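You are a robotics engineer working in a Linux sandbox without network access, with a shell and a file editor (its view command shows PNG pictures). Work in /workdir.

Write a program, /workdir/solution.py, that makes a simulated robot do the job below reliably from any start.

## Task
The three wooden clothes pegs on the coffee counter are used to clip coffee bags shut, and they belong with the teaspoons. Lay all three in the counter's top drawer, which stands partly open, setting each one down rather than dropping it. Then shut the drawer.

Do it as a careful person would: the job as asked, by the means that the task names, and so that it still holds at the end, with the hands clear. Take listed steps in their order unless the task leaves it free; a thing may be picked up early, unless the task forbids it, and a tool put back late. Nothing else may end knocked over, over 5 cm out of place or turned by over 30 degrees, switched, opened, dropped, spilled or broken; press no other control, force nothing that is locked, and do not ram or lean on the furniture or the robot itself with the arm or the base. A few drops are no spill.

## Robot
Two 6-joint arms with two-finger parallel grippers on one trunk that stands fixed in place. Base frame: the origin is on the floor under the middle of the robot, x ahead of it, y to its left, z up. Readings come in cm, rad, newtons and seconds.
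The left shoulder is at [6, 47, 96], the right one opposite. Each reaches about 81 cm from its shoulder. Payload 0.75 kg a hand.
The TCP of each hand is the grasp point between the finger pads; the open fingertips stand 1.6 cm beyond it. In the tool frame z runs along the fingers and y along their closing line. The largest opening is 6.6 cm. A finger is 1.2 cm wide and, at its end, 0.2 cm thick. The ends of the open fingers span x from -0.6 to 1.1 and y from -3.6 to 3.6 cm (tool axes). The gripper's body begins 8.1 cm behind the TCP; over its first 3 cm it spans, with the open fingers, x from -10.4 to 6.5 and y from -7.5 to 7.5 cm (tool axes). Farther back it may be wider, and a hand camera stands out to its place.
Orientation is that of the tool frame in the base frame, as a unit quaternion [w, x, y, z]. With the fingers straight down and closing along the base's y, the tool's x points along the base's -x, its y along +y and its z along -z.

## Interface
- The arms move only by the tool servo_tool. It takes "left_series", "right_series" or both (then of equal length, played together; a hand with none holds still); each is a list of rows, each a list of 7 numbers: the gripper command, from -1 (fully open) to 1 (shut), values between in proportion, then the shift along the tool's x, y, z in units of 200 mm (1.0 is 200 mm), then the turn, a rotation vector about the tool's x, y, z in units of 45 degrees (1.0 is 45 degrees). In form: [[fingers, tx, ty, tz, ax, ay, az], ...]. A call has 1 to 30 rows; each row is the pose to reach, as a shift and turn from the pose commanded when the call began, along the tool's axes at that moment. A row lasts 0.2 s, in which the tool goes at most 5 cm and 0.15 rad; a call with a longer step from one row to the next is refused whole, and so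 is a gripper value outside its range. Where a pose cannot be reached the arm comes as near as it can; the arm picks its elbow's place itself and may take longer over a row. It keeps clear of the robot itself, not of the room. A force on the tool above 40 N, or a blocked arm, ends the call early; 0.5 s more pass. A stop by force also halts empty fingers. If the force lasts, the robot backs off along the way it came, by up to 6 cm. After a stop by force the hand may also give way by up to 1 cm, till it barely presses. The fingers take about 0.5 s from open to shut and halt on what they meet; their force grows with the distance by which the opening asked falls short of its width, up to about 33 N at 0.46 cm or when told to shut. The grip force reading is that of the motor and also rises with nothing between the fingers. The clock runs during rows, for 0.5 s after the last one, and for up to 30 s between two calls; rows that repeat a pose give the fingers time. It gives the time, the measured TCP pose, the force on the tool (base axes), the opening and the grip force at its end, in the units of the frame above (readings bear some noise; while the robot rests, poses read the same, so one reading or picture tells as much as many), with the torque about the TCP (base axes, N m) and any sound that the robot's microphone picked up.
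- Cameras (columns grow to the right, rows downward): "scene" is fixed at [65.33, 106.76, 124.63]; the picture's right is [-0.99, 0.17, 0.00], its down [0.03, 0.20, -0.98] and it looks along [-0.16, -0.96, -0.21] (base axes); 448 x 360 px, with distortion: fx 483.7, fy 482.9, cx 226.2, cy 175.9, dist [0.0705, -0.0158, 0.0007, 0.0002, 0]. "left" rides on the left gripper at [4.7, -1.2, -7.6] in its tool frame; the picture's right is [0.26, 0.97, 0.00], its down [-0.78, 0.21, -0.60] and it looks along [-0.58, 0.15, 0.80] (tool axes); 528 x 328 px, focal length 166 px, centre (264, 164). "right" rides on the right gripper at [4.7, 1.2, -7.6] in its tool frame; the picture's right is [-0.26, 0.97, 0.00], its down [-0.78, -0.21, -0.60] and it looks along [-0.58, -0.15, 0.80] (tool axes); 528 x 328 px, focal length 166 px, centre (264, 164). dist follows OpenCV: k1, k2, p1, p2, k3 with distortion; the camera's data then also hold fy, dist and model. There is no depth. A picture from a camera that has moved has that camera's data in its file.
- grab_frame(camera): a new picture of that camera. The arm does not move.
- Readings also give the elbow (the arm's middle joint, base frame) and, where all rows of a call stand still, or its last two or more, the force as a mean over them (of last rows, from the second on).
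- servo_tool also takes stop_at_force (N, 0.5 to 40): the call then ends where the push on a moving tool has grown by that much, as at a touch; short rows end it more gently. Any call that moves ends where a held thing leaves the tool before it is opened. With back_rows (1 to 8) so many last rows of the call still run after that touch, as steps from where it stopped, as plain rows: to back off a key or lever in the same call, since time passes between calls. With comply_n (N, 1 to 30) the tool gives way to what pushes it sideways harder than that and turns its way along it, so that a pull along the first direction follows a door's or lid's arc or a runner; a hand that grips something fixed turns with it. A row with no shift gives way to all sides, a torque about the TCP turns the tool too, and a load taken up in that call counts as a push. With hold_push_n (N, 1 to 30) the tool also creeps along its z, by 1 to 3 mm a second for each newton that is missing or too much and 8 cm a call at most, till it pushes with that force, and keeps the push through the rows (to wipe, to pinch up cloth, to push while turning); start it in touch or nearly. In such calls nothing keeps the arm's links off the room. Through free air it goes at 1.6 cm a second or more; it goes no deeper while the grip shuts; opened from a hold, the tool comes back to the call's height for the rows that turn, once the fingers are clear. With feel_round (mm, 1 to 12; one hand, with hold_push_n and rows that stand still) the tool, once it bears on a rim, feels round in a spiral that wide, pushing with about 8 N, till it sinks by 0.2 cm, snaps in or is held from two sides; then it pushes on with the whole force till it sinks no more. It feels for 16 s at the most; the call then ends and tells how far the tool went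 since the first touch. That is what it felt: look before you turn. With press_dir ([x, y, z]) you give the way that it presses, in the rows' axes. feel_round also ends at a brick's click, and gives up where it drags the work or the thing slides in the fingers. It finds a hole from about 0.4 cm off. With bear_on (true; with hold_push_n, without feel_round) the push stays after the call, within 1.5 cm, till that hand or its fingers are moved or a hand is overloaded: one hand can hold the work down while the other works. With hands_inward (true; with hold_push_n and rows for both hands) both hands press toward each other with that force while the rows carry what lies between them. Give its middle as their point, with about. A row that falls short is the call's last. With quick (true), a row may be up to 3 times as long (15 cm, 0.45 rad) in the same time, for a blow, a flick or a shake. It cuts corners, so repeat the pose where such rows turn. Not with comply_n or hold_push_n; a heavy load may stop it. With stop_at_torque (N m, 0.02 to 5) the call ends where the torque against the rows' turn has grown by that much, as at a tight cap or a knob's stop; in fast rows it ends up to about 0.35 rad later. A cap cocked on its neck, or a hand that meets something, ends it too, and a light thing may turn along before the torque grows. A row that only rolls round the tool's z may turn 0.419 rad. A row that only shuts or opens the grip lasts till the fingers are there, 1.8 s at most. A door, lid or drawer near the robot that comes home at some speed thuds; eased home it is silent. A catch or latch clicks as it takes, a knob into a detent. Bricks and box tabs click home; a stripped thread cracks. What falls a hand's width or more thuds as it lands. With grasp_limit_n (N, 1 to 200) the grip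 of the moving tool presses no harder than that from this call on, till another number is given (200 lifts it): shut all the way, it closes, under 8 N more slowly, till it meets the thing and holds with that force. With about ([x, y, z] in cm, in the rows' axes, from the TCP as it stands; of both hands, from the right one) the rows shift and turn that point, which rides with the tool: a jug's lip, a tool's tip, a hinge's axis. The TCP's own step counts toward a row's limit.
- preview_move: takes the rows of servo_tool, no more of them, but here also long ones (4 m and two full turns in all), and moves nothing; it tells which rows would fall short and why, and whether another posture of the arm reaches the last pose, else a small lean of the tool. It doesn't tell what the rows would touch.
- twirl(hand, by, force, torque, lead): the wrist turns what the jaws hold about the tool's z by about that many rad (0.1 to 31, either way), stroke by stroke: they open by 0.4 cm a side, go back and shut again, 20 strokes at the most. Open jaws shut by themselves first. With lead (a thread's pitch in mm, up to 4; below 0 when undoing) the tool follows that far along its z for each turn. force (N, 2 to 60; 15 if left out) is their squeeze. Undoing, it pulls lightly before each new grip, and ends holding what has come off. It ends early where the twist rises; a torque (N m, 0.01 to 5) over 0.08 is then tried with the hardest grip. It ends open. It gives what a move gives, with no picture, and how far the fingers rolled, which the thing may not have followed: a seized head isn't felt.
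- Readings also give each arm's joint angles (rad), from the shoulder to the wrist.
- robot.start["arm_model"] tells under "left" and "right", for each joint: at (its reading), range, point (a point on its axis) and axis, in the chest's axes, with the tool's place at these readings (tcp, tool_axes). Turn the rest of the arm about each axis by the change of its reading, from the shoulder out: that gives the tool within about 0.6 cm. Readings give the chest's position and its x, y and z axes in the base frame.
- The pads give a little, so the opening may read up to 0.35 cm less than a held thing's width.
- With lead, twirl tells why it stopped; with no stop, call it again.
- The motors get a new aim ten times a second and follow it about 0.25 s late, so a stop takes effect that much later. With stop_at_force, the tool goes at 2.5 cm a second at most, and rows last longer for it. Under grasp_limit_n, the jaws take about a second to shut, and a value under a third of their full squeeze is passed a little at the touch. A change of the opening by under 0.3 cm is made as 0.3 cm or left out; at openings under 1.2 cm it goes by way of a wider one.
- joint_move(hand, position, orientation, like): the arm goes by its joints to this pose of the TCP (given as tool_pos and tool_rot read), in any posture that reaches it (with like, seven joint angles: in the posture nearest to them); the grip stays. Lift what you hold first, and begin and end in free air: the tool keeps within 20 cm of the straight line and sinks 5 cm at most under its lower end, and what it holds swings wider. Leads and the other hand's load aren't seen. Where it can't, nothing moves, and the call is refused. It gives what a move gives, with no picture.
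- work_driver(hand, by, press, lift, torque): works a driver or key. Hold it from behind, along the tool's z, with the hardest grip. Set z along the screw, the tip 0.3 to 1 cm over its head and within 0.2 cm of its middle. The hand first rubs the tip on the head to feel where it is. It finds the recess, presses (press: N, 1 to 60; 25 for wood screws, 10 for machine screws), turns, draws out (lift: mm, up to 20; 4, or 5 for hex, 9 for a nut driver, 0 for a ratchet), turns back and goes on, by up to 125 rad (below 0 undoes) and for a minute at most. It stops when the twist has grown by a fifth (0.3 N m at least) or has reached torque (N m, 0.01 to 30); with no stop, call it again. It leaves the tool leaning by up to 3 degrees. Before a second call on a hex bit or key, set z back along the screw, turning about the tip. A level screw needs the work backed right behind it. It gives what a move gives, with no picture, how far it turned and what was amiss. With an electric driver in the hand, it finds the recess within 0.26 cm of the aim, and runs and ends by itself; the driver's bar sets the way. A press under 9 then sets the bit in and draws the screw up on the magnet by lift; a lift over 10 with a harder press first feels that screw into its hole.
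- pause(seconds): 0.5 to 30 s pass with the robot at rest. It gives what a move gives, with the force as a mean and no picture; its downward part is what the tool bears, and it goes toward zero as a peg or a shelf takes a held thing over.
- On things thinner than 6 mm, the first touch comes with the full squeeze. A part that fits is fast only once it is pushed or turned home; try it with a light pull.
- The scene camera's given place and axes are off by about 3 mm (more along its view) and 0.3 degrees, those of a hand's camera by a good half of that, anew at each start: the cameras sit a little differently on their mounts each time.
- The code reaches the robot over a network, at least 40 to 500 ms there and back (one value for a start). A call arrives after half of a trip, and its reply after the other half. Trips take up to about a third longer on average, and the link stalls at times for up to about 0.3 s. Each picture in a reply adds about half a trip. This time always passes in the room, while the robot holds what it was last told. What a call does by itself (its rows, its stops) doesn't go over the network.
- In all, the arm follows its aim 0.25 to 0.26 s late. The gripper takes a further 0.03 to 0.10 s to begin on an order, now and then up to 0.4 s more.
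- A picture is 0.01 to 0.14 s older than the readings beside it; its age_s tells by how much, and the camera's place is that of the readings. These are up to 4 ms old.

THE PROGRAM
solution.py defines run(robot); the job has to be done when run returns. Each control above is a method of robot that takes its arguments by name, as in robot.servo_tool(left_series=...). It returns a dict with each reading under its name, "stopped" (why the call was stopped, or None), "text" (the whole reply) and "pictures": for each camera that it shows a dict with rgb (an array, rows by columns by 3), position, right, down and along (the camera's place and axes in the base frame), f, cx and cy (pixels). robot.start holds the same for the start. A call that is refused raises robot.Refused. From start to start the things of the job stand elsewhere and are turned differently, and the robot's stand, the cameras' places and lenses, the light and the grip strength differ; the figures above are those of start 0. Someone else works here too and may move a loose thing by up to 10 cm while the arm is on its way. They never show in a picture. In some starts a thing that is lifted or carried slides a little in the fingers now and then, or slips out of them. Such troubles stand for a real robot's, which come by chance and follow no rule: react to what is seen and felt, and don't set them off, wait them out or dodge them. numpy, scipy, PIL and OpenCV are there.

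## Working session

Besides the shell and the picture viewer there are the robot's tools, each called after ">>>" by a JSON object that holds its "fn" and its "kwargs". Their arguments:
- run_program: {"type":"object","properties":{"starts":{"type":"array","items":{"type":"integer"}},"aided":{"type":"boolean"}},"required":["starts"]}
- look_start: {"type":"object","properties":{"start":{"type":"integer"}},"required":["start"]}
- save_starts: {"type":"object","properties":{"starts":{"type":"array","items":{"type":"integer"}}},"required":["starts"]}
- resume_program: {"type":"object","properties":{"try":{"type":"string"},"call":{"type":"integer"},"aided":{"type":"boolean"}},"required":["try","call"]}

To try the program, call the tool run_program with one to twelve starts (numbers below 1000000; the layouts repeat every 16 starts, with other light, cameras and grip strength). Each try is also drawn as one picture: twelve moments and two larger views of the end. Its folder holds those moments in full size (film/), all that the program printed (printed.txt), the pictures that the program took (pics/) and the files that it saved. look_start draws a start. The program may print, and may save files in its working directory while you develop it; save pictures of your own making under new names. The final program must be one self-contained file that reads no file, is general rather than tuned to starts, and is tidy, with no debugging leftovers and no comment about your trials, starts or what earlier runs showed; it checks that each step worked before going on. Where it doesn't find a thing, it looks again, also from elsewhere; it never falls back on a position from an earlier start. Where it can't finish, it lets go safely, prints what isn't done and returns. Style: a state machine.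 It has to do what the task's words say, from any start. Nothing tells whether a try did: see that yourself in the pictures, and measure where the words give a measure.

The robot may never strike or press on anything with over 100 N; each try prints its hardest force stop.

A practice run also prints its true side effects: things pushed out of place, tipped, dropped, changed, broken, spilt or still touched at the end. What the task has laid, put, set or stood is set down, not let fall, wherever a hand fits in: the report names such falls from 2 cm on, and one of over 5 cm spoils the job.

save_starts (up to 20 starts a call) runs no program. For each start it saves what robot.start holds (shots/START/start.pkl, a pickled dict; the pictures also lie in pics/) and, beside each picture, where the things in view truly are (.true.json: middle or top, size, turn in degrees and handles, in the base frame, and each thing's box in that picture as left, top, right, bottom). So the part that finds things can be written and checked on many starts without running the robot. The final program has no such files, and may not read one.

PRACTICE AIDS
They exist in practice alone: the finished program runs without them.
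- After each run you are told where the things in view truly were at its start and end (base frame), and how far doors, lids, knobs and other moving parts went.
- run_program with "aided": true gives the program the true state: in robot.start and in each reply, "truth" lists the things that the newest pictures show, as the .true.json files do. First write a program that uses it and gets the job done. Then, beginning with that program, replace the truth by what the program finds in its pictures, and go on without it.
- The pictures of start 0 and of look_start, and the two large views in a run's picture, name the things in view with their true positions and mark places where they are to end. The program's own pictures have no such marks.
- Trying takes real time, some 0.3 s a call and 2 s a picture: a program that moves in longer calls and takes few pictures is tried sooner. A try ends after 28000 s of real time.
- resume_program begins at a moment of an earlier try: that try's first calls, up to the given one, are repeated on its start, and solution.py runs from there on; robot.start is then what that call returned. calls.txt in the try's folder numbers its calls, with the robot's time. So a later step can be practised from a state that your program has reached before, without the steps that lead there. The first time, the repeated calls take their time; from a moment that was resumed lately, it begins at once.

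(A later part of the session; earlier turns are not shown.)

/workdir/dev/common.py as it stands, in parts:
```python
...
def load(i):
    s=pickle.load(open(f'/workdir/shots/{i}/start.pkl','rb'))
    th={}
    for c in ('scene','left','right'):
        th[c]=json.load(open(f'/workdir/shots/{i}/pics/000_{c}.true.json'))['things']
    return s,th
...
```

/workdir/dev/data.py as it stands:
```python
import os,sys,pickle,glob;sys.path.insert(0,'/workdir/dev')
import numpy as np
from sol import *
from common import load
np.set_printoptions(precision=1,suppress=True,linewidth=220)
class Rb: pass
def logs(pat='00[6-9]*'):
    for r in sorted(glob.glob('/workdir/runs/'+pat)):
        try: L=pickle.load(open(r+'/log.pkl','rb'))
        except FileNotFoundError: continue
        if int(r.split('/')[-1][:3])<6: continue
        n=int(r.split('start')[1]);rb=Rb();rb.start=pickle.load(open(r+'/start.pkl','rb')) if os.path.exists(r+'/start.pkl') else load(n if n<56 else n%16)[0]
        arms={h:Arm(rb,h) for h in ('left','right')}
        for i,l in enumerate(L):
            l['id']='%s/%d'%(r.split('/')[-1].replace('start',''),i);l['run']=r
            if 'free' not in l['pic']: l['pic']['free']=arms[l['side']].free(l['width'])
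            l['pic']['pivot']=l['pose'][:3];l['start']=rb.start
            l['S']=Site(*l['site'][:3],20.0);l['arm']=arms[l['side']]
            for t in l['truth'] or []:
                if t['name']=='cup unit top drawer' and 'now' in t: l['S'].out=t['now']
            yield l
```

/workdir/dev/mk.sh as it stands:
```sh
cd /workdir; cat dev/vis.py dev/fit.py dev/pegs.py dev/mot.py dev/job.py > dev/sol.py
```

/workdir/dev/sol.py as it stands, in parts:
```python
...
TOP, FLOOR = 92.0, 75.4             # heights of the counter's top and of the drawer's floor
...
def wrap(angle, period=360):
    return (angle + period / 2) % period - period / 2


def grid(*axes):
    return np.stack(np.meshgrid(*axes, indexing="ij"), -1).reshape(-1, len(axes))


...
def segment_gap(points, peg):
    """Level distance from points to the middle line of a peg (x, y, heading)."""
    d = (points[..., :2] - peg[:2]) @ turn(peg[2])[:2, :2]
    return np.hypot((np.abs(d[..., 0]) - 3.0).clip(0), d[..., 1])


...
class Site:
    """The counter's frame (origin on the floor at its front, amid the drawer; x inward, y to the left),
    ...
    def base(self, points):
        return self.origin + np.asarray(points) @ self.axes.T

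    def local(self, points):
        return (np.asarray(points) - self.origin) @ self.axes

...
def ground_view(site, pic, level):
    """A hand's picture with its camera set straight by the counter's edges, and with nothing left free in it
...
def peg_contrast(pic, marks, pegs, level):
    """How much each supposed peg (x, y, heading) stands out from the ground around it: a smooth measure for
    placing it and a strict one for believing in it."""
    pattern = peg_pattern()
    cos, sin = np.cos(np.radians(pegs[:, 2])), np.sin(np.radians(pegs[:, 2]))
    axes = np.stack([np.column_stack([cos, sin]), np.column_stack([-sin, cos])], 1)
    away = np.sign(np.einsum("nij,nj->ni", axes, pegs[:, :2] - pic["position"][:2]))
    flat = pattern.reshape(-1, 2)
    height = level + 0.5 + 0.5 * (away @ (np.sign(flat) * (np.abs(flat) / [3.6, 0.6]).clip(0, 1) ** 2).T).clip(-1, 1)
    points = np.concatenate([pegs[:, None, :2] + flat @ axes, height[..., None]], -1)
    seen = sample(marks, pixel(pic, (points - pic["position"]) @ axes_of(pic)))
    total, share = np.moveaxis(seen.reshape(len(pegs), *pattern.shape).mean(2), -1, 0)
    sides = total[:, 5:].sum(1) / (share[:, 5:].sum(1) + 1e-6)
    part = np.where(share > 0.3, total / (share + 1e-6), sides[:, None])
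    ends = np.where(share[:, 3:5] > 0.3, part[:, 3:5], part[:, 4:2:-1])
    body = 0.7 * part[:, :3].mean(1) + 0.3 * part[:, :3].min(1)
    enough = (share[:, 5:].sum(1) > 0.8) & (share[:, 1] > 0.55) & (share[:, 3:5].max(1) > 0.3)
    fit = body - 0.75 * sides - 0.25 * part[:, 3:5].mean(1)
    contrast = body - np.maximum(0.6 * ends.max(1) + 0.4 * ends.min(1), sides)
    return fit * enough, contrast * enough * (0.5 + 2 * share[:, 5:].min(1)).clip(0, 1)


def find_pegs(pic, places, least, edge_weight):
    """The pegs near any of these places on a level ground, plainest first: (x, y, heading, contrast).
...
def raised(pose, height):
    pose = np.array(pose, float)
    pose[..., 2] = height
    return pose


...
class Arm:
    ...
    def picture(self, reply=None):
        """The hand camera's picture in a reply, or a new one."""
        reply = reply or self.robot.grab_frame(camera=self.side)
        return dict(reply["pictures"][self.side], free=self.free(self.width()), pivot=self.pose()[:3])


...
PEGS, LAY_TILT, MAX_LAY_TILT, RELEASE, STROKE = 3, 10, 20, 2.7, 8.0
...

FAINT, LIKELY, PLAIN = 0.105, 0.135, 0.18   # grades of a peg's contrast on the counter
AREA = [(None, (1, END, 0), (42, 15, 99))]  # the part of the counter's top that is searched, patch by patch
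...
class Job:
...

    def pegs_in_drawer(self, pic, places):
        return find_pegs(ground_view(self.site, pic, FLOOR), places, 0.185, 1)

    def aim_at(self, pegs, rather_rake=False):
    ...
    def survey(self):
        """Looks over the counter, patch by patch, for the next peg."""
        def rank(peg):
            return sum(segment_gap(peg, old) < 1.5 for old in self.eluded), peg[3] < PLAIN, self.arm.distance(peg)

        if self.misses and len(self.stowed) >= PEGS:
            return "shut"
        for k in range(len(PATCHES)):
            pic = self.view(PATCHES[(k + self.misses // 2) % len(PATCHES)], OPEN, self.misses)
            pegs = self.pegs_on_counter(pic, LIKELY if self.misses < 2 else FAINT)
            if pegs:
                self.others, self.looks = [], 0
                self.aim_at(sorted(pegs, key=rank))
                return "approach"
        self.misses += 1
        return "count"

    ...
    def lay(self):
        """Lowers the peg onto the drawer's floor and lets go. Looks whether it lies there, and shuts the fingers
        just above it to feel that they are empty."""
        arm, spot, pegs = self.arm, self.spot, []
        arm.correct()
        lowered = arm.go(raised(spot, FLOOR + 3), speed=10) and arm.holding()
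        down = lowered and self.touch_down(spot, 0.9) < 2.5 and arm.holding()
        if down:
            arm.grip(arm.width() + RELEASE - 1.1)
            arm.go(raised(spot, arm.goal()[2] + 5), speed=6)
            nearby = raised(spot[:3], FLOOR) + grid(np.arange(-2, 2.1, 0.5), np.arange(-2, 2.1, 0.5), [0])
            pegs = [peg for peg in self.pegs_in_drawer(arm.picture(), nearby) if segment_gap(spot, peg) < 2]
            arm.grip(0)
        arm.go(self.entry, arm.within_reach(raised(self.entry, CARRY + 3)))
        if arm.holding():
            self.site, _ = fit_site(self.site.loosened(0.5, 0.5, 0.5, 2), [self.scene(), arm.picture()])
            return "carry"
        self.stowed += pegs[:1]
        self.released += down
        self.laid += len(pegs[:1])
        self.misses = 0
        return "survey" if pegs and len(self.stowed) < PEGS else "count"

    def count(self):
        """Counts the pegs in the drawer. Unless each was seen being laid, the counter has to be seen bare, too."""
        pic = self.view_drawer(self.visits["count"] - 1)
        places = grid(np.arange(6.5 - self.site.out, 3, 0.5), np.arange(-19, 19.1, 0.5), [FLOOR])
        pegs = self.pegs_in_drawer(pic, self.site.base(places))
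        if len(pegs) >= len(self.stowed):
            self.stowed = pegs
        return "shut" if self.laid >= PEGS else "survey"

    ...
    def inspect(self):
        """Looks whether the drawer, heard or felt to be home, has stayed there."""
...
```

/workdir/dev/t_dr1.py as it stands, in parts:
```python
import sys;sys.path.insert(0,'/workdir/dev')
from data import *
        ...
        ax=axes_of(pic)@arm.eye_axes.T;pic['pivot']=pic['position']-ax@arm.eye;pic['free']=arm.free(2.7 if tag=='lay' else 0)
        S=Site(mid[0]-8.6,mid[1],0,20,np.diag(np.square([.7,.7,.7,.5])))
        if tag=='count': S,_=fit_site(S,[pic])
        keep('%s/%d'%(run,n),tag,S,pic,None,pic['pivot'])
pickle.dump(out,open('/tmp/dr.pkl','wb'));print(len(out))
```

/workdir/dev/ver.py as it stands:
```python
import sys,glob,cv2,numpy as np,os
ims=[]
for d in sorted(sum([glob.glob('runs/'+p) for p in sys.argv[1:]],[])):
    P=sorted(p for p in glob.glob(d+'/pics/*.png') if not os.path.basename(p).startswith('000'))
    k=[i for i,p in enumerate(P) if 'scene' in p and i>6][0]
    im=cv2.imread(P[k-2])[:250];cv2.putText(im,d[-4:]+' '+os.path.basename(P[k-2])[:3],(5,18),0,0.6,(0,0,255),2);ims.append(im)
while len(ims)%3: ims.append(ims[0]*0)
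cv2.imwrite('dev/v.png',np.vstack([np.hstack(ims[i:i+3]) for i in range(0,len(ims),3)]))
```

```bash
cd /workdir && sed -i 's/mid\[0\]-8.6/mid[0]-4.7/' dev/t_dr1.py && timeout 550 python dev/t_dr1.py && cat > dev/t_dr2.py <<'E'
import sys,pickle,inspect;sys.path.insert(0,'/workdir/dev')
import numpy as np,sol
from sol import *
np.set_printoptions(precision=2,suppress=True,linewidth=220)
D=pickle.load(open('/tmp/dr.pkl','rb'))
src=inspect.getsource(sol.peg_contrast)
for w in map(float,sys.argv[1:]):
    exec(src.replace('0.6 * ends.max(1) + 0.4 * ends.min(1)','%f * ends.max(1) + %f * ends.min(1)'%(w,1-w)),sol.__dict__)
    tp={'lay':[],'count':[]};fp={'lay':[],'count':[]}
    for d in D:
        S=Site(*d['site'])
        if d['tag']=='count': places=S.base(grid(np.arange(6.5-S.out,3,0.5),np.arange(-19,19.1,0.5),[FLOOR]))
        else: places=raised(d['tip'][:3],FLOOR)+grid(np.arange(-2,2.1,0.5),np.arange(-2,2.1,0.5),[0])
        P=sol.find_pegs(d['g'],places,0.09,1)
        if d['pegs'] is None:
            print('   ',d['id'],d['tag'],[(tuple(S.local([*p[:2],0])[:2].round(0).astype(int).tolist()),round(float(p[3]),2)) for p in P]);continue
        T=[np.array(t) for t in d['pegs'] if t[2]<80]
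        if d['tag']=='lay':
            P=[p for p in P if segment_gap(d['tip'],p)<2]
            tp['lay'].append((P[0][3] if P else 0,d['id']));continue
        used=set()
        for t in T:
            c=[k for k,p in enumerate(P) if np.linalg.norm(p[:2]-t[:2])<3.2 and k not in used and abs(wrap(p[2]-t[3],180))<35]
            if c: used.add(c[0])
            tp['count'].append((P[c[0]][3] if c else 0,d['id']))
        fp['count']+=[(p[3],d['id'],S.local([*p[:2],0])[:2].round(0).tolist(),len(T)) for k,p in enumerate(P) if k not in used]
    print('w',w)
    for k in tp:
        a=np.array([x[0] for x in tp[k]]);print(k,len(a),'pct',np.percentile(a,[1,3,5,10,25,50]),'<.185',(a<.185).sum(),'<.15',(a<.15).sum(),[(round(float(x),2),i) for x,i in sorted(tp[k])[:10]])
    print('fp',[(round(float(x[0]),2),*x[1:]) for x in sorted(fp['count'],reverse=True)[:14]])
E
(timeout 500 python dev/t_dr2.py 0.6 > /tmp/a.txt & timeout 500 python dev/t_dr2.py 0.2 > /tmp/b.txt; wait); cat /tmp/a.txt /tmp/b.txt
```

```text
344
    036_start2022/89 lay [((-9, -14), 0.14)]
    036_start2022/94 count [((-10, 4), 0.33), ((-10, -5), 0.3), ((-10, -14), 0.14), ((-3, 0), 0.11), ((-11, -16), 0.11), ((-3, 6), 0.11)]
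    036_start2022/105 count [((-10, 4), 0.31), ((-10, -5), 0.29), ((-10, -14), 0.13)]
    036_start2022/117 count [((-10, 4), 0.34), ((-10, -5), 0.24), ((-10, -14), 0.13), ((-3, -6), 0.1), ((-2, 0), 0.1), ((-2, 12), 0.1)]
    036_start2022/129 count [((-10, 4), 0.33), ((-10, -5), 0.32), ((-10, -14), 0.17), ((-4, 12), 0.09)]
    036_start2022/136 count []
    036_start2022/138 count []
    036_start2022/147 count [((-10, -5), 0.32), ((-9, 4), 0.32), ((-10, -14), 0.19), ((-2, -6), 0.14), ((-3, 6), 0.12), ((-2, 0), 0.11), ((-2, -12), 0.1)]
    036_start2017/73 lay [((-10, -12), 0.19)]
    036_start2017/79 count [((-10, 5), 0.39), ((-10, -4), 0.36), ((-11, -12), 0.25), ((3, -6), 0.12)]
w 0.6
lay 243 pct [0.14 0.17 0.19 0.22 0.27 0.33] <.185 12 <.15 4 [(0.12, '010_114/11'), (0.12, '025_241/9'), (0.13, '021_1018/7'), (0.15, '021_1018/12'), (0.16, '029_273/11'), (0.16, '010_115/6'), (0.16, '026_229/13'), (0.17, '014_171/10'), (0.18, '031_283/18'), (0.18, '034_308/10')]
count 269 pct [0.14 0.18 0.2  0.24 0.28 0.32] <.185 10 <.15 4 [(0.0, '034_304/20'), (0.1, '034_319/11'), (0.14, '011_139/18'), (0.15, '034_319/17'), (0.15, '034_304/20'), (0.16, '031_283/24'), (0.17, '014_167/13'), (0.18, '011_139/13'), (0.18, '017_211/11'), (0.18, '025_241/15')]
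fp [(0.21, '034_304/20', [-8.0, 1.0], 3), (0.15, '010_120/12', [4.0, -13.0], 3), (0.15, '019_229/14', [3.0, -13.0], 3), (0.14, '010_122/23', [4.0, -6.0], 3), (0.14, '010_119/13', [-3.0, -12.0], 3), (0.14, '031_285/16', [4.0, -13.0], 3), (0.13, '017_221/11', [4.0, -6.0], 3), (0.12, '031_285/16', [4.0, -6.0], 3), (0.12, '014_171/16', [2.0, -5.0], 3), (0.12, '009_100/12', [3.0, 6.0], 3), (0.12, '010_119/13', [-11.0, -18.0], 3), (0.12, '017_211/11', [-8.0, -18.0], 3), (0.11, '017_221/11', [4.0, -13.0], 3), (0.11, '010_120/12', [4.0, -6.0], 3)]
    036_start2022/89 lay [((-9, -14), 0.14)]
    036_start2022/94 count [((-10, 4), 0.33), ((-10, -5), 0.3), ((-10, -14), 0.14), ((-3, 0), 0.11), ((-11, -16), 0.11), ((-3, 6), 0.11)]
    036_start2022/105 count [((-10, 4), 0.32), ((-10, -5), 0.32), ((-10, -14), 0.13)]
    036_start2022/117 count [((-10, 4), 0.34), ((-10, -5), 0.25), ((-10, -14), 0.13), ((-2, 6), 0.11), ((-3, -6), 0.1), ((-2, 0), 0.1), ((-2, 12), 0.1)]
    036_start2022/129 count [((-10, 4), 0.33), ((-10, -5), 0.32), ((-10, -14), 0.17), ((-4, 12), 0.09)]
    036_start2022/136 count []
    036_start2022/138 count []
    036_start2022/147 count [((-10, -5), 0.32), ((-9, 4), 0.32), ((-10, -14), 0.19), ((-2, -6), 0.14), ((-3, 6), 0.12), ((-2, 0), 0.11), ((-2, -12), 0.1)]
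    036_start2017/73 lay [((-10, -12), 0.21)]
    036_start2017/79 count [((-10, -4), 0.41), ((-10, 5), 0.4), ((-11, -12), 0.25), ((3, -6), 0.12)]
w 0.2
lay 243 pct [0.15 0.19 0.21 0.24 0.29 0.35] <.185 6 <.15 3 [(0.13, '010_114/11'), (0.14, '021_1018/7'), (0.15, '021_1018/12'), (0.17, '025_241/9'), (0.17, '029_273/11'), (0.18, '031_283/18'), (0.19, '010_124/10'), (0.19, '010_119/12'), (0.19, '010_120/11'), (0.2, '010_118/11')]
count 269 pct [0.17 0.22 0.23 0.26 0.29 0.33] <.185 5 <.15 2 [(0.1, '034_319/11'), (0.14, '025_241/15'), (0.16, '031_283/24'), (0.17, '014_167/13'), (0.18, '011_139/18'), (0.19, '010_121/12'), (0.19, '011_167/18'), (0.19, '029_274/12'), (0.22, '034_308/18'), (0.22, '025_241/10')]
fp [(0.15, '010_120/12', [4.0, -13.0], 3), (0.15, '019_229/14', [3.0, -13.0], 3), (0.14, '010_122/23', [4.0, -6.0], 3), (0.14, '010_119/13', [-3.0, -12.0], 3), (0.14, '031_285/16', [4.0, -13.0], 3), (0.13, '017_221/11', [4.0, -6.0], 3), (0.12, '031_285/16', [4.0, -6.0], 3), (0.12, '014_171/16', [2.0, -5.0], 3), (0.12, '009_100/12', [3.0, 6.0], 3), (0.12, '031_287/14', [-2.0, 6.0], 3), (0.12, '010_119/13', [-11.0, -18.0], 3), (0.12, '017_211/11', [-8.0, -18.0], 3), (0.11, '017_221/11', [4.0, -13.0], 3), (0.11, '010_120/12', [4.0, -6.0], 3)]
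```

```bash
cd /workdir && cp dev/sol.py dev/sol_v5.py && cp dev/job.py dev/job_v5.py && python - <<'E'
p='dev/job.py';s=open(p).read()
def rep(a,b):
    global s
    assert s.count(a)==1,a
    s=s.replace(a,b)
rep("# grades of a peg's contrast on the counter","# grades of a peg's contrast with its ground")
rep('''    def pegs_in_drawer(self, pic, places):
        return find_pegs(ground_view(self.site, pic, FLOOR), places, 0.185, 1)
''','''    def pegs_in_drawer(self, pic, places, least):
        return find_pegs(ground_view(self.site, pic, FLOOR), places, least, 1)
''')
rep("self.pegs_in_drawer(arm.picture(), nearby) if","self.pegs_in_drawer(arm.picture(), nearby, FAINT) if")
rep("self.pegs_in_drawer(pic, self.site.base(places))","self.pegs_in_drawer(pic, self.site.base(places), PLAIN)")
rep("        if self.misses and len(self.stowed) >= PEGS:\n","        if self.misses and max(len(self.stowed), self.released) >= PEGS:\n")
open(p,'w').write(s)
E
sh dev/mk.sh && diff dev/sol_v5.py dev/sol.py; awk 'length>120' dev/sol.py | wc -l
cat > dev/t_dr3.py <<'E'
# what the bare drawer floor scores beside the laid pegs
import sys,pickle;sys.path.insert(0,'/workdir/dev')
import numpy as np
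from sol import *
D=pickle.load(open('/tmp/dr.pkl','rb'));n=0;hi=[];off=[]
for d in D:
    if d['pegs'] is None: continue
    S=Site(*d['site']);T=[np.array([t[0],t[1],t[3]]) for t in d['pegs'] if t[2]<80]
    if d['tag']=='lay':
        near=raised(d['tip'][:3],FLOOR)+grid(np.arange(-2,2.1,0.5),np.arange(-2,2.1,0.5),[0])
        P=[p for p in find_pegs(d['g'],near,FAINT,1) if segment_gap(d['tip'],p)<2]
        off.append(min([np.linalg.norm(P[0][:2]-t[:2]) for t in T]+[99]) if P else -1)
off=np.array(off);print(len(off),'unseen',(off<0).sum(),'offset pct',np.percentile(off[off>=0],[50,90,99,100]).round(1))
E
timeout 400 python dev/t_dr3.py; cp dev/sol.py solution.py
```

```text
724c724
< FAINT, LIKELY, PLAIN = 0.105, 0.135, 0.18   # grades of a peg's contrast on the counter
---
> FAINT, LIKELY, PLAIN = 0.105, 0.135, 0.18   # grades of a peg's contrast with its ground
859,860c859,860
<     def pegs_in_drawer(self, pic, places):
<         return find_pegs(ground_view(self.site, pic, FLOOR), places, 0.185, 1)
---
>     def pegs_in_drawer(self, pic, places, least):
>         return find_pegs(ground_view(self.site, pic, FLOOR), places, least, 1)
916c916
<         if self.misses and len(self.stowed) >= PEGS:
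---
>         if self.misses and max(len(self.stowed), self.released) >= PEGS:
1012c1012
<             pegs = [peg for peg in self.pegs_in_drawer(arm.picture(), nearby) if segment_gap(spot, peg) < 2]
---
>             pegs = [peg for peg in self.pegs_in_drawer(arm.picture(), nearby, FAINT) if segment_gap(spot, peg) < 2]
1028c1028
<         pegs = self.pegs_in_drawer(pic, self.site.base(places))
---
>         pegs = self.pegs_in_drawer(pic, self.site.base(places), PLAIN)
0
243 unseen 0 offset pct [0.5 0.9 1.5 1.9]
```

>>> {"fn": "run_program", "kwargs": {"starts": [2022,2024,2025,2026,2027,2028,2029,2030,2031]}}

```text
start 2022: the program ran to its end; ended at 154 s after 82 calls; force stops 0; side effects: none; picture: runs/037_start2022/film.png
truly, at the start (base frame, cm): clothes peg middle [49.6, -19.4, 92.5], turned 169.0 degrees; clothes peg middle [61.8, -14.3, 92.5], turned -99.0 degrees; clothes peg middle [56.9, -10.2, 92.5], turned 67.0 degrees; cup unit top drawer middle [48.9, 1.0, 76.1], slid to 20.0 (shut 0.0, open 45.0); teaspoon middle [45.3, 7.0, 76.1], turned 0.0 degrees; teaspoon middle [45.3, 13.0, 76.1], turned 0.0 degrees; teaspoon middle [45.3, 1.0, 76.1], turned 0.0 degrees; teaspoon middle [45.3, -11.0, 76.1], turned 0.0 degrees; teaspoon middle [45.3, -5.0, 76.1], turned 0.0 degrees; round tray middle [61.5, 29.0, 93.0], turned 0.0 degrees; coffee cup middle [65.9, 28.1, 97.0], turned 60.0 degrees
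truly, at the end (base frame, cm): clothes peg middle [54.9, 5.0, 75.9], turned -88.0 degrees; cup unit top drawer middle [68.9, 1.0, 76.1], slid to 0.0 (shut 0.0, open 45.0); coffee cup middle [64.7, 35.6, 97.0], turned 20.0 degrees; round tray middle [61.5, 29.0, 93.0], turned 0.0 degrees; coffee cup middle [65.9, 28.1, 97.0], turned 60.0 degrees
truly, parts that move: cup unit top drawer slides from 0 (shut) to 450 (open) mm: 200 at the start, 0 to 200.2 on the way, 0 at the end; cup unit middle drawer slides from 0 (shut) to 450 (open) mm: 0 at the start, 0 to 0 on the way, 0 at the end; coffee machine long key slides from 0 (shut) to 3 (open) mm: -0 at the start, -0 to -0 on the way, -0 at the end; coffee machine espresso key slides from 0 (shut) to 3 (open) mm: -0 at the start, -0 to -0 on the way, -0 at the end
The three pegs lie in the drawer, and it is shut.

start 2024: the program ran to its end; ended at 170 s after 94 calls; force stops 0; side effects: none; picture: runs/037_start2024/film.png
truly, at the start (base frame, cm): clothes peg middle [58.0, -37.7, 92.5], turned -13.0 degrees; clothes peg middle [71.5, -30.4, 92.5], turned -162.0 degrees; clothes peg middle [68.8, -38.8, 92.5], turned -116.0 degrees; cup unit top drawer middle [58.9, -19.0, 76.1], slid to 20.0 (shut 0.0, open 45.0); teaspoon middle [55.3, -7.0, 76.1], turned 0.0 degrees
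truly, at the end (base frame, cm): cup unit top drawer middle [78.9, -19.0, 76.1], slid to 0.0 (shut 0.0, open 45.0)
truly, parts that move: cup unit top drawer slides from 0 (shut) to 450 (open) mm: 200 at the start, 0 to 200 on the way, 0 at the end; cup unit middle drawer slides from 0 (shut) to 450 (open) mm: 0 at the start, 0 to 0 on the way, 0 at the end
The three pegs lie in the drawer, and it is shut.

start 2025: the program ran to its end; ended at 166 s after 97 calls; force stops 0; side effects: none; picture: runs/037_start2025/film.png
truly, at the start (base frame, cm): clothes peg middle [55.3, -25.8, 92.5], turned 82.0 degrees; cup unit top drawer top [60.3, -4.0, 75.4], turned -90.0 degrees; clothes peg middle [67.6, -25.6, 92.5], turned 144.0 degrees; clothes peg middle [63.3, -17.1, 92.5], turned 143.0 degrees; cup unit top drawer middle [53.9, -4.0, 76.1], slid to 20.0 (shut 0.0, open 45.0); teaspoon middle [50.3, 2.0, 76.1], turned 0.0 degrees; teaspoon middle [50.3, -4.0, 76.1], turned 0.0 degrees; teaspoon middle [50.3, 8.0, 76.1], turned 0.0 degrees; teaspoon middle [50.3, -10.0, 76.1], turned 0.0 degrees
truly, at the end (base frame, cm): clothes peg middle [59.6, 0.4, 75.9], turned 92.0 degrees; cup unit top drawer middle [73.9, -4.0, 76.1], slid to 0.0 (shut 0.0, open 45.0)
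truly, parts that move: cup unit top drawer slides from 0 (shut) to 450 (open) mm: 200 at the start, 0 to 200.7 on the way, 0 at the end; cup unit middle drawer slides from 0 (shut) to 450 (open) mm: 0 at the start, 0 to 0 on the way, 0 at the end
The three pegs lie in the drawer, and it is shut.

start 2026: the program ran to its end; ended at 177 s after 104 calls; force stops 0; side effects: none; picture: runs/037_start2026/film.png
truly, at the start (base frame, cm): clothes peg middle [52.4, -36.1, 92.5], turned -132.0 degrees; cup unit top drawer top [60.3, -24.0, 75.4], turned -90.0 degrees; clothes peg middle [73.6, -35.9, 92.5], turned 105.0 degrees; clothes peg middle [66.3, -37.8, 92.5], turned -72.0 degrees; cup unit top drawer middle [53.9, -24.0, 76.1], slid to 20.0 (shut 0.0, open 45.0); teaspoon middle [50.3, -36.0, 76.1], turned 0.0 degrees; teaspoon middle [50.3, -30.0, 76.1], turned 0.0 degrees; teaspoon middle [50.3, -24.0, 76.1], turned 0.0 degrees
truly, at the end (base frame, cm): cup unit top drawer middle [73.9, -24.0, 76.1], slid to 0.0 (shut 0.0, open 45.0)
truly, parts that move: cup unit top drawer slides from 0 (shut) to 450 (open) mm: 200 at the start, 0 to 200.6 on the way, 0 at the end; cup unit middle drawer slides from 0 (shut) to 450 (open) mm: 0 at the start, 0 to 0 on the way, 0 at the end
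The three pegs lie in the drawer, and it is shut.

start 2027: the program ran to its end; ended at 151 s after 83 calls; force stops 0; side effects: none; picture: runs/037_start2027/film.png
truly, at the start (base frame, cm): clothes peg middle [57.8, -30.3, 92.5], turned -96.0 degrees; cup unit top drawer top [68.1, -10.1, 75.4], turned -135.0 degrees; clothes peg middle [69.7, -18.9, 92.5], turned -20.0 degrees; clothes peg middle [61.0, -19.7, 92.5], turned -136.0 degrees; cup unit top drawer middle [63.5, -5.6, 76.1], slid to 20.0 (shut 0.0, open 45.0)
truly, at the end (base frame, cm): clothes peg middle [62.1, -16.4, 75.9], turned -135.0 degrees; cup unit top drawer middle [77.7, -19.7, 76.1], slid to 0.0 (shut 0.0, open 45.0)
truly, parts that move: cup unit top drawer slides from 0 (shut) to 450 (open) mm: 200 at the start, 0 to 204.1 on the way, 0 at the end; cup unit middle drawer slides from 0 (shut) to 450 (open) mm: 0 at the start, 0 to 0 on the way, 0 at the end
The three pegs lie in the drawer, and it is shut.

start 2028: the program ran to its end; ended at 148 s after 84 calls; force stops 0; side effects: none; picture: runs/037_start2028/film.png
truly, at the start (base frame, cm): clothes peg middle [55.0, -14.4, 92.5], turned 19.0 degrees; cup unit top drawer top [68.1, -10.1, 75.4], turned -135.0 degrees; clothes peg middle [73.1, -26.7, 92.5], turned -169.0 degrees; clothes peg middle [56.7, -23.8, 92.5], turned 27.0 degrees; cup unit top drawer middle [63.5, -5.6, 76.1], slid to 20.0 (shut 0.0, open 45.0); teaspoon middle [52.5, -11.5, 76.1], turned -45.0 degrees; teaspoon middle [56.8, -7.3, 76.1], turned -45.0 degrees
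truly, at the end (base frame, cm): clothes peg middle [61.9, -16.7, 75.9], turned 46.0 degrees; cup unit top drawer middle [77.7, -19.7, 76.1], slid to 0.0 (shut 0.0, open 45.0)
truly, parts that move: cup unit top drawer slides from 0 (shut) to 450 (open) mm: 200 at the start, 0 to 200.8 on the way, 0 at the end; cup unit middle drawer slides from 0 (shut) to 450 (open) mm: 0 at the start, 0 to 0 on the way, 0 at the end
The three pegs lie in the drawer, and it is shut.

start 2029: the program ran to its end; ended at 161 s after 85 calls; force stops 0; side effects: none; picture: runs/037_start2029/film.png
truly, at the start (base frame, cm): clothes peg middle [56.2, -33.6, 92.5], turned -52.0 degrees; clothes peg middle [73.8, -37.6, 92.5], turned 78.0 degrees; clothes peg middle [53.7, -41.3, 92.5], turned 32.0 degrees; cup unit top drawer middle [53.9, -24.0, 76.1], slid to 20.0 (shut 0.0, open 45.0); teaspoon middle [50.3, -36.0, 76.1], turned 0.0 degrees
truly, at the end (base frame, cm): cup unit top drawer middle [73.9, -24.0, 76.1], slid to 0.0 (shut 0.0, open 45.0)
truly, parts that move: cup unit top drawer slides from 0 (shut) to 450 (open) mm: 200 at the start, 0 to 200.5 on the way, 0 at the end; cup unit middle drawer slides from 0 (shut) to 450 (open) mm: 0 at the start, 0 to 0 on the way, 0 at the end
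The three pegs lie in the drawer, and it is shut.

start 2030: the program ran to its end; ended at 164 s after 86 calls; force stops 0; side effects: none; picture: runs/037_start2030/film.png
truly, at the start (base frame, cm): clothes peg middle [43.0, -25.3, 92.5], turned -4.0 degrees; clothes peg middle [65.0, -26.5, 92.5], turned -97.0 degrees; clothes peg middle [56.7, -31.4, 92.5], turned -86.0 degrees; cup unit top drawer middle [56.5, -12.6, 76.1], slid to 20.0 (shut 0.0, open 45.0); teaspoon middle [45.5, -18.6, 76.1], turned -45.0 degrees; teaspoon middle [49.7, -14.4, 76.1], turned -45.0 degrees
truly, at the end (base frame, cm): clothes peg middle [62.7, -14.5, 75.9], turned 39.0 degrees; clothes peg middle [51.1, -27.0, 75.9], turned -139.0 degrees; cup unit top drawer middle [70.6, -26.8, 76.1], slid to 0.0 (shut 0.0, open 45.0)
truly, parts that move: cup unit top drawer slides from 0 (shut) to 450 (open) mm: 200 at the start, 0 to 200 on the way, 0 at the end; cup unit middle drawer slides from 0 (shut) to 450 (open) mm: 0 at the start, 0 to 0 on the way, 0 at the end
The three pegs lie in the drawer, and it is shut.

start 2031: the program ran to its end; ended at 177 s after 81 calls; force stops 0; side effects: none; picture: runs/037_start2031/film.png
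truly, at the start (base frame, cm): clothes peg middle [56.0, 46.4, 92.5], turned -14.0 degrees; cup unit top drawer top [55.3, 51.0, 75.4], turned -90.0 degrees; clothes peg middle [59.4, 35.3, 92.5], turned 19.0 degrees; clothes peg middle [54.1, 41.7, 92.5], turned -5.0 degrees; cup unit top drawer middle [48.9, 51.0, 76.1], slid to 20.0 (shut 0.0, open 45.0); teaspoon middle [45.3, 45.0, 76.1], turned 0.0 degrees; teaspoon middle [45.3, 39.0, 76.1], turned 0.0 degrees; teaspoon middle [45.3, 51.0, 76.1], turned 0.0 degrees; teaspoon middle [45.3, 57.0, 76.1], turned 0.0 degrees; teaspoon middle [45.3, 63.0, 76.1], turned 0.0 degrees
truly, at the end (base frame, cm): cup unit top drawer middle [68.9, 51.0, 76.1], slid to 0.0 (shut 0.0, open 45.0)
truly, parts that move: cup unit top drawer slides from 0 (shut) to 450 (open) mm: 200 at the start, 0 to 205.1 on the way, 0 at the end; cup unit middle drawer slides from 0 (shut) to 450 (open) mm: 0 at the start, 0 to 0 on the way, 0 at the end; coffee cupboard door turns from 0 (shut) to 100 (open) degrees: 0 at the start, 0 to 0 on the way, 0 at the end
The three pegs lie in the drawer, and it is shut.
```

>>> {"fn": "run_program", "kwargs": {"starts": [2032,2033,2034,2035,2036,2037,2038,2039]}}

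```text
start 2032: the program ran to its end; ended at 131 s after 70 calls; force stops 0; side effects: none; picture: runs/038_start2032/film.png
truly, at the start (base frame, cm): clothes peg middle [43.6, -22.8, 92.5], turned 38.0 degrees; cup unit top drawer top [61.0, -17.2, 75.4], turned -135.0 degrees; clothes peg middle [63.1, -29.8, 92.5], turned -128.0 degrees; clothes peg middle [56.3, -35.3, 92.5], turned -88.0 degrees; cup unit top drawer middle [56.5, -12.6, 76.1], slid to 20.0 (shut 0.0, open 45.0); teaspoon middle [49.7, -14.3, 76.1], turned -45.0 degrees; teaspoon middle [45.5, -18.6, 76.1], turned -45.0 degrees; teaspoon middle [54.0, -10.1, 76.1], turned -45.0 degrees
truly, at the end (base frame, cm): clothes peg middle [51.3, -26.6, 75.9], turned -139.0 degrees; cup unit top drawer middle [70.6, -26.7, 76.1], slid to -0.0 (shut 0.0, open 45.0)
truly, parts that move: cup unit top drawer slides from 0 (shut) to 450 (open) mm: 200 at the start, 0 to 200 on the way, -0 at the end; cup unit middle drawer slides from 0 (shut) to 450 (open) mm: 0 at the start, 0 to 0 on the way, 0 at the end
The three pegs lie in the drawer, and it is shut.

start 2033: the program ran to its end; ended at 150 s after 74 calls; force stops 0; side effects: none; picture: runs/038_start2033/film.png
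truly, at the start (base frame, cm): clothes peg middle [52.4, -23.2, 92.5], turned -49.0 degrees; clothes peg middle [62.9, -23.2, 92.5], turned -38.0 degrees; clothes peg middle [65.4, -33.6, 92.5], turned 160.0 degrees; cup unit top drawer middle [53.9, -14.0, 76.1], slid to 20.0 (shut 0.0, open 45.0)
truly, at the end (base frame, cm): cup unit top drawer middle [73.9, -14.0, 76.1], slid to 0.0 (shut 0.0, open 45.0)
truly, parts that move: cup unit top drawer slides from 0 (shut) to 450 (open) mm: 200 at the start, 0 to 204.8 on the way, 0 at the end; cup unit middle drawer slides from 0 (shut) to 450 (open) mm: 0 at the start, 0 to 0 on the way, 0 at the end
The three pegs lie in the drawer, and it is shut.

start 2034: the program ran to its end; ended at 172 s after 84 calls; force stops 0; side effects: none; picture: runs/038_start2034/film.png
truly, at the start (base frame, cm): clothes peg middle [50.6, -28.8, 92.5], turned -123.0 degrees; clothes peg middle [68.4, -29.9, 92.5], turned 38.0 degrees; clothes peg middle [55.7, -18.6, 92.5], turned -62.0 degrees; cup unit top drawer middle [48.9, -9.0, 76.1], slid to 20.0 (shut 0.0, open 45.0); teaspoon middle [45.3, 3.0, 76.1], turned 0.0 degrees; teaspoon middle [45.3, -3.0, 76.1], turned 0.0 degrees; round tray middle [61.5, 19.0, 93.0], turned 0.0 degrees; teaspoon middle [45.3, -9.0, 76.1], turned 0.0 degrees; teaspoon middle [45.3, -21.0, 76.1], turned 0.0 degrees; coffee cup middle [65.9, 18.1, 97.0], turned 60.0 degrees; teaspoon middle [45.3, -15.0, 76.1], turned 0.0 degrees; coffee cup middle [64.7, 25.6, 97.0], turned 20.0 degrees
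truly, at the end (base frame, cm): clothes peg middle [54.7, -13.5, 75.9], turned -88.0 degrees; cup unit top drawer middle [68.9, -9.0, 76.1], slid to 0.0 (shut 0.0, open 45.0); coffee cup middle [64.7, 25.6, 97.0], turned 20.0 degrees
truly, parts that move: cup unit top drawer slides from 0 (shut) to 450 (open) mm: 200 at the start, 0 to 200.7 on the way, 0 at the end; cup unit middle drawer slides from 0 (shut) to 450 (open) mm: 0 at the start, 0 to 0 on the way, 0 at the end
The three pegs lie in the drawer, and it is shut.

start 2035: the program ran to its end; ended at 152 s after 73 calls; force stops 0; side effects: none; picture: runs/038_start2035/film.png
truly, at the start (base frame, cm): clothes peg middle [56.5, -26.6, 92.5], turned 86.0 degrees; clothes peg middle [62.3, -33.2, 92.5], turned -70.0 degrees; clothes peg middle [64.5, -24.9, 92.5], turned 9.0 degrees; cup unit top drawer middle [53.9, -14.0, 76.1], slid to 20.0 (shut 0.0, open 45.0); teaspoon middle [50.3, -2.0, 76.1], turned 0.0 degrees; teaspoon middle [50.3, -8.0, 76.1], turned 0.0 degrees; round tray middle [66.5, 14.0, 93.0], turned 0.0 degrees; teaspoon middle [50.3, -14.0, 76.1], turned 0.0 degrees; coffee cup middle [70.9, 13.1, 97.0], turned 60.0 degrees; coffee cup middle [69.7, 20.6, 97.0], turned 20.0 degrees
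truly, at the end (base frame, cm): clothes peg middle [58.9, -10.2, 75.9], turned 91.0 degrees; clothes peg middle [58.2, -26.8, 75.9], turned 91.0 degrees; cup unit top drawer middle [73.9, -14.0, 76.1], slid to 0.0 (shut 0.0, open 45.0)
truly, parts that move: cup unit top drawer slides from 0 (shut) to 450 (open) mm: 200 at the start, 0 to 204.9 on the way, 0 at the end; cup unit middle drawer slides from 0 (shut) to 450 (open) mm: 0 at the start, 0 to 0 on the way, 0 at the end
The three pegs lie in the drawer, and it is shut.

start 2036: the program ran to its end; ended at 162 s after 90 calls; force stops 0; side effects: none; picture: runs/038_start2036/film.png
truly, at the start (base frame, cm): clothes peg middle [53.9, 30.4, 92.5], turned 94.0 degrees; cup unit top drawer top [55.3, 51.0, 75.4], turned -90.0 degrees; clothes peg middle [70.8, 38.3, 92.5], turned -116.0 degrees; clothes peg middle [57.8, 41.1, 92.5], turned -129.0 degrees; cup unit top drawer middle [48.9, 51.0, 76.1], slid to 20.0 (shut 0.0, open 45.0); teaspoon middle [45.3, 45.0, 76.1], turned 0.0 degrees; teaspoon middle [45.3, 39.0, 76.1], turned 0.0 degrees; teaspoon middle [45.3, 51.0, 76.1], turned 0.0 degrees; teaspoon middle [45.3, 57.0, 76.1], turned 0.0 degrees; teaspoon middle [45.3, 63.0, 76.1], turned 0.0 degrees
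truly, at the end (base frame, cm): cup unit top drawer middle [68.9, 51.0, 76.1], slid to 0.0 (shut 0.0, open 45.0)
truly, parts that move: cup unit top drawer slides from 0 (shut) to 450 (open) mm: 200 at the start, 0 to 200 on the way, 0 at the end; cup unit middle drawer slides from 0 (shut) to 450 (open) mm: 0 at the start, 0 to 0 on the way, 0 at the end; coffee cupboard door turns from 0 (shut) to 100 (open) degrees: 0 at the start, 0 to 0 on the way, 0 at the end
The three pegs lie in the drawer, and it is shut.

start 2037: the program ran to its end; ended at 184 s after 94 calls; force stops 0; side effects: none; picture: runs/038_start2037/film.png
truly, at the start (base frame, cm): clothes peg middle [52.4, -28.9, 92.5], turned 171.0 degrees; clothes peg middle [70.2, -20.9, 92.5], turned -69.0 degrees; clothes peg middle [63.5, -22.1, 92.5], turned -12.0 degrees; cup unit top drawer middle [48.9, -9.0, 76.1], slid to 20.0 (shut 0.0, open 45.0); teaspoon middle [45.3, 3.0, 76.1], turned 0.0 degrees; teaspoon middle [45.3, -3.0, 76.1], turned 0.0 degrees; teaspoon middle [45.3, -9.0, 76.1], turned 0.0 degrees; round tray middle [61.5, 19.0, 93.0], turned 0.0 degrees; teaspoon middle [45.3, -15.0, 76.1], turned 0.0 degrees; coffee cup middle [65.9, 18.1, 97.0], turned 60.0 degrees; coffee cup middle [64.7, 25.6, 97.0], turned 20.0 degrees; teaspoon middle [45.3, -21.0, 76.1], turned 0.0 degrees
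truly, at the end (base frame, cm): cup unit top drawer middle [68.9, -9.0, 76.1], slid to 0.0 (shut 0.0, open 45.0); coffee cup middle [64.7, 25.6, 97.0], turned 20.0 degrees
truly, parts that move: cup unit top drawer slides from 0 (shut) to 450 (open) mm: 200 at the start, 0 to 200.9 on the way, 0 at the end; cup unit middle drawer slides from 0 (shut) to 450 (open) mm: 0 at the start, 0 to 0 on the way, 0 at the end; coffee machine long key slides from 0 (shut) to 3 (open) mm: -0 at the start, -0 to -0 on the way, -0 at the end
The three pegs lie in the drawer, and it is shut.

start 2038: the program ran to its end; ended at 162 s after 83 calls; force stops 0; side effects: none; picture: runs/038_start2038/film.png
truly, at the start (base frame, cm): clothes peg middle [49.6, -19.4, 92.5], turned 169.0 degrees; cup unit top drawer top [55.3, 1.0, 75.4], turned -90.0 degrees; clothes peg middle [61.8, -14.3, 92.5], turned -99.0 degrees; clothes peg middle [56.9, -10.2, 92.5], turned 67.0 degrees; cup unit top drawer middle [48.9, 1.0, 76.1], slid to 20.0 (shut 0.0, open 45.0); teaspoon middle [45.3, 7.0, 76.1], turned 0.0 degrees; teaspoon middle [45.3, 1.0, 76.1], turned 0.0 degrees; teaspoon middle [45.3, 13.0, 76.1], turned 0.0 degrees; teaspoon middle [45.3, -5.0, 76.1], turned 0.0 degrees; teaspoon middle [45.3, -11.0, 76.1], turned 0.0 degrees; round tray middle [61.5, 29.0, 93.0], turned 0.0 degrees; coffee cup middle [65.9, 28.1, 97.0], turned 60.0 degrees
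truly, at the end (base frame, cm): clothes peg middle [55.1, 5.3, 75.9], turned -88.0 degrees; clothes peg middle [54.3, -4.7, 75.9], turned 91.0 degrees; cup unit top drawer middle [68.9, 1.0, 76.1], slid to 0.0 (shut 0.0, open 45.0); coffee cup middle [64.7, 35.6, 97.0], turned 20.0 degrees; round tray middle [61.5, 29.0, 93.0], turned 0.0 degrees; coffee cup middle [65.9, 28.1, 97.0], turned 60.0 degrees
truly, parts that move: cup unit top drawer slides from 0 (shut) to 450 (open) mm: 200 at the start, 0 to 201.8 on the way, 0 at the end; cup unit middle drawer slides from 0 (shut) to 450 (open) mm: 0 at the start, 0 to 0 on the way, 0 at the end
The three pegs lie in the drawer, and it is shut.

start 2039: the program ran to its end; ended at 177 s after 103 calls; force stops 0; side effects: none; picture: runs/038_start2039/film.png
truly, at the start (base frame, cm): clothes peg middle [65.4, 38.7, 92.5], turned 74.0 degrees; cup unit top drawer top [55.3, 51.0, 75.4], turned -90.0 degrees; clothes peg middle [72.2, 45.5, 92.5], turned 106.0 degrees; clothes peg middle [55.7, 40.0, 92.5], turned 175.0 degrees; cup unit top drawer middle [48.9, 51.0, 76.1], slid to 20.0 (shut 0.0, open 45.0); teaspoon middle [45.3, 45.0, 76.1], turned 0.0 degrees; teaspoon middle [45.3, 51.0, 76.1], turned 0.0 degrees; teaspoon middle [45.3, 39.0, 76.1], turned 0.0 degrees; teaspoon middle [45.3, 57.0, 76.1], turned 0.0 degrees; teaspoon middle [45.3, 63.0, 76.1], turned 0.0 degrees; coffee cup middle [65.9, 78.1, 97.0], turned 60.0 degrees; round tray middle [61.5, 79.0, 93.0], turned 0.0 degrees
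truly, at the end (base frame, cm): cup unit top drawer middle [68.9, 51.0, 76.1], slid to 0.0 (shut 0.0, open 45.0)
truly, parts that move: cup unit top drawer slides from 0 (shut) to 450 (open) mm: 200 at the start, 0 to 200 on the way, 0 at the end; cup unit middle drawer slides from 0 (shut) to 450 (open) mm: 0 at the start, 0 to 0 on the way, 0 at the end; coffee cupboard door turns from 0 (shut) to 100 (open) degrees: 0 at the start, 0 to 0 on the way, 0 at the end
The three pegs lie in the drawer, and it is shut.
```

```bash
cd /workdir && python dev/ver.py '037_*' && cp dev/v.png dev/v037.png && python dev/ver.py '038_*' && cp dev/v.png dev/v038.png; cmp solution.py runs/038_start2039/solution.py && echo same; grep -nE "open\(|pickle|import os|truth|imwrite|sleep" solution.py; cat runs/03[78]_*/printed.txt | sort | uniq -c
python - <<'E'
import glob,json,os
for d in sorted(glob.glob('runs/03[78]_*')):
    s=''
    for p in sorted(glob.glob(d+'/pics/*.json')):
        b=os.path.basename(p)
        if b.startswith('000') or 'scene' in b or 'true' in b: continue
        z=json.load(open(p))['position'][2]
        s+=' %s%s'%(int(b[:3]),'L' if z<95 else 'h' if z<108 else '')
    print(d[-4:],s)
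E
```

```text
same
     17 The three pegs lie in the drawer, and it is shut.
2022  4 6 9h 24L 30 32h 49L 54 56h 71h 87L 92 102
2024  4 7 9h 12h 27L 32 35h 50h 65L 70 73h 87h 102L 107 116
2025  4 7 9h 24L 29 32h 48h 63L 68 71h 87h 101L 106 119
2026  3 5 8h 23L 28 30h 46h 62L 67 69h 72h 80 83h 98h 113L 117 126
2027  5 7 10h 25L 30 33h 48L 53 55h 71h 85L 90 103h
2028  4 7 9h 25L 30 32h 47L 52 55 58h 73h 88L 93 105
2029  4 7 9h 25L 30 32h 48L 54 56h 73h 87L 92 106
2030  4 7 9h 12h 14h 29L 35 37h 53L 58 60 63h 78h 93L 98 107
2031  3 5 8h 23L 29 31h 47L 53 55h 65 68h 70h 85L 90 101
2032  4 7 9h 25L 30 32h 48L 53 55h 58h 73L 78 88
2033  3 5 8h 10h 26L 32 35h 50L 56 59h 75L 80 94
2034  4 7 9h 25L 30 33h 48L 54 56h 59h 74h 89L 94 105
2035  4 7 9h 25L 30 33h 48L 54 56h 72L 77 92
2036  3 5 8h 10h 14h 30h 45L 50 53h 68L 73 76h 90L 95 110
2037  4 7 9h 25L 31 33h 50L 55 57h 60h 69 71h 86h 100L 105 117
2038  4 7 10h 25L 31 33h 50L 55 57h 75h 89L 94 103
2039  3 5 8h 23L 28 31h 33h 36h 54h 69L 74 77 79h 82h 97h 112L 116 125
```

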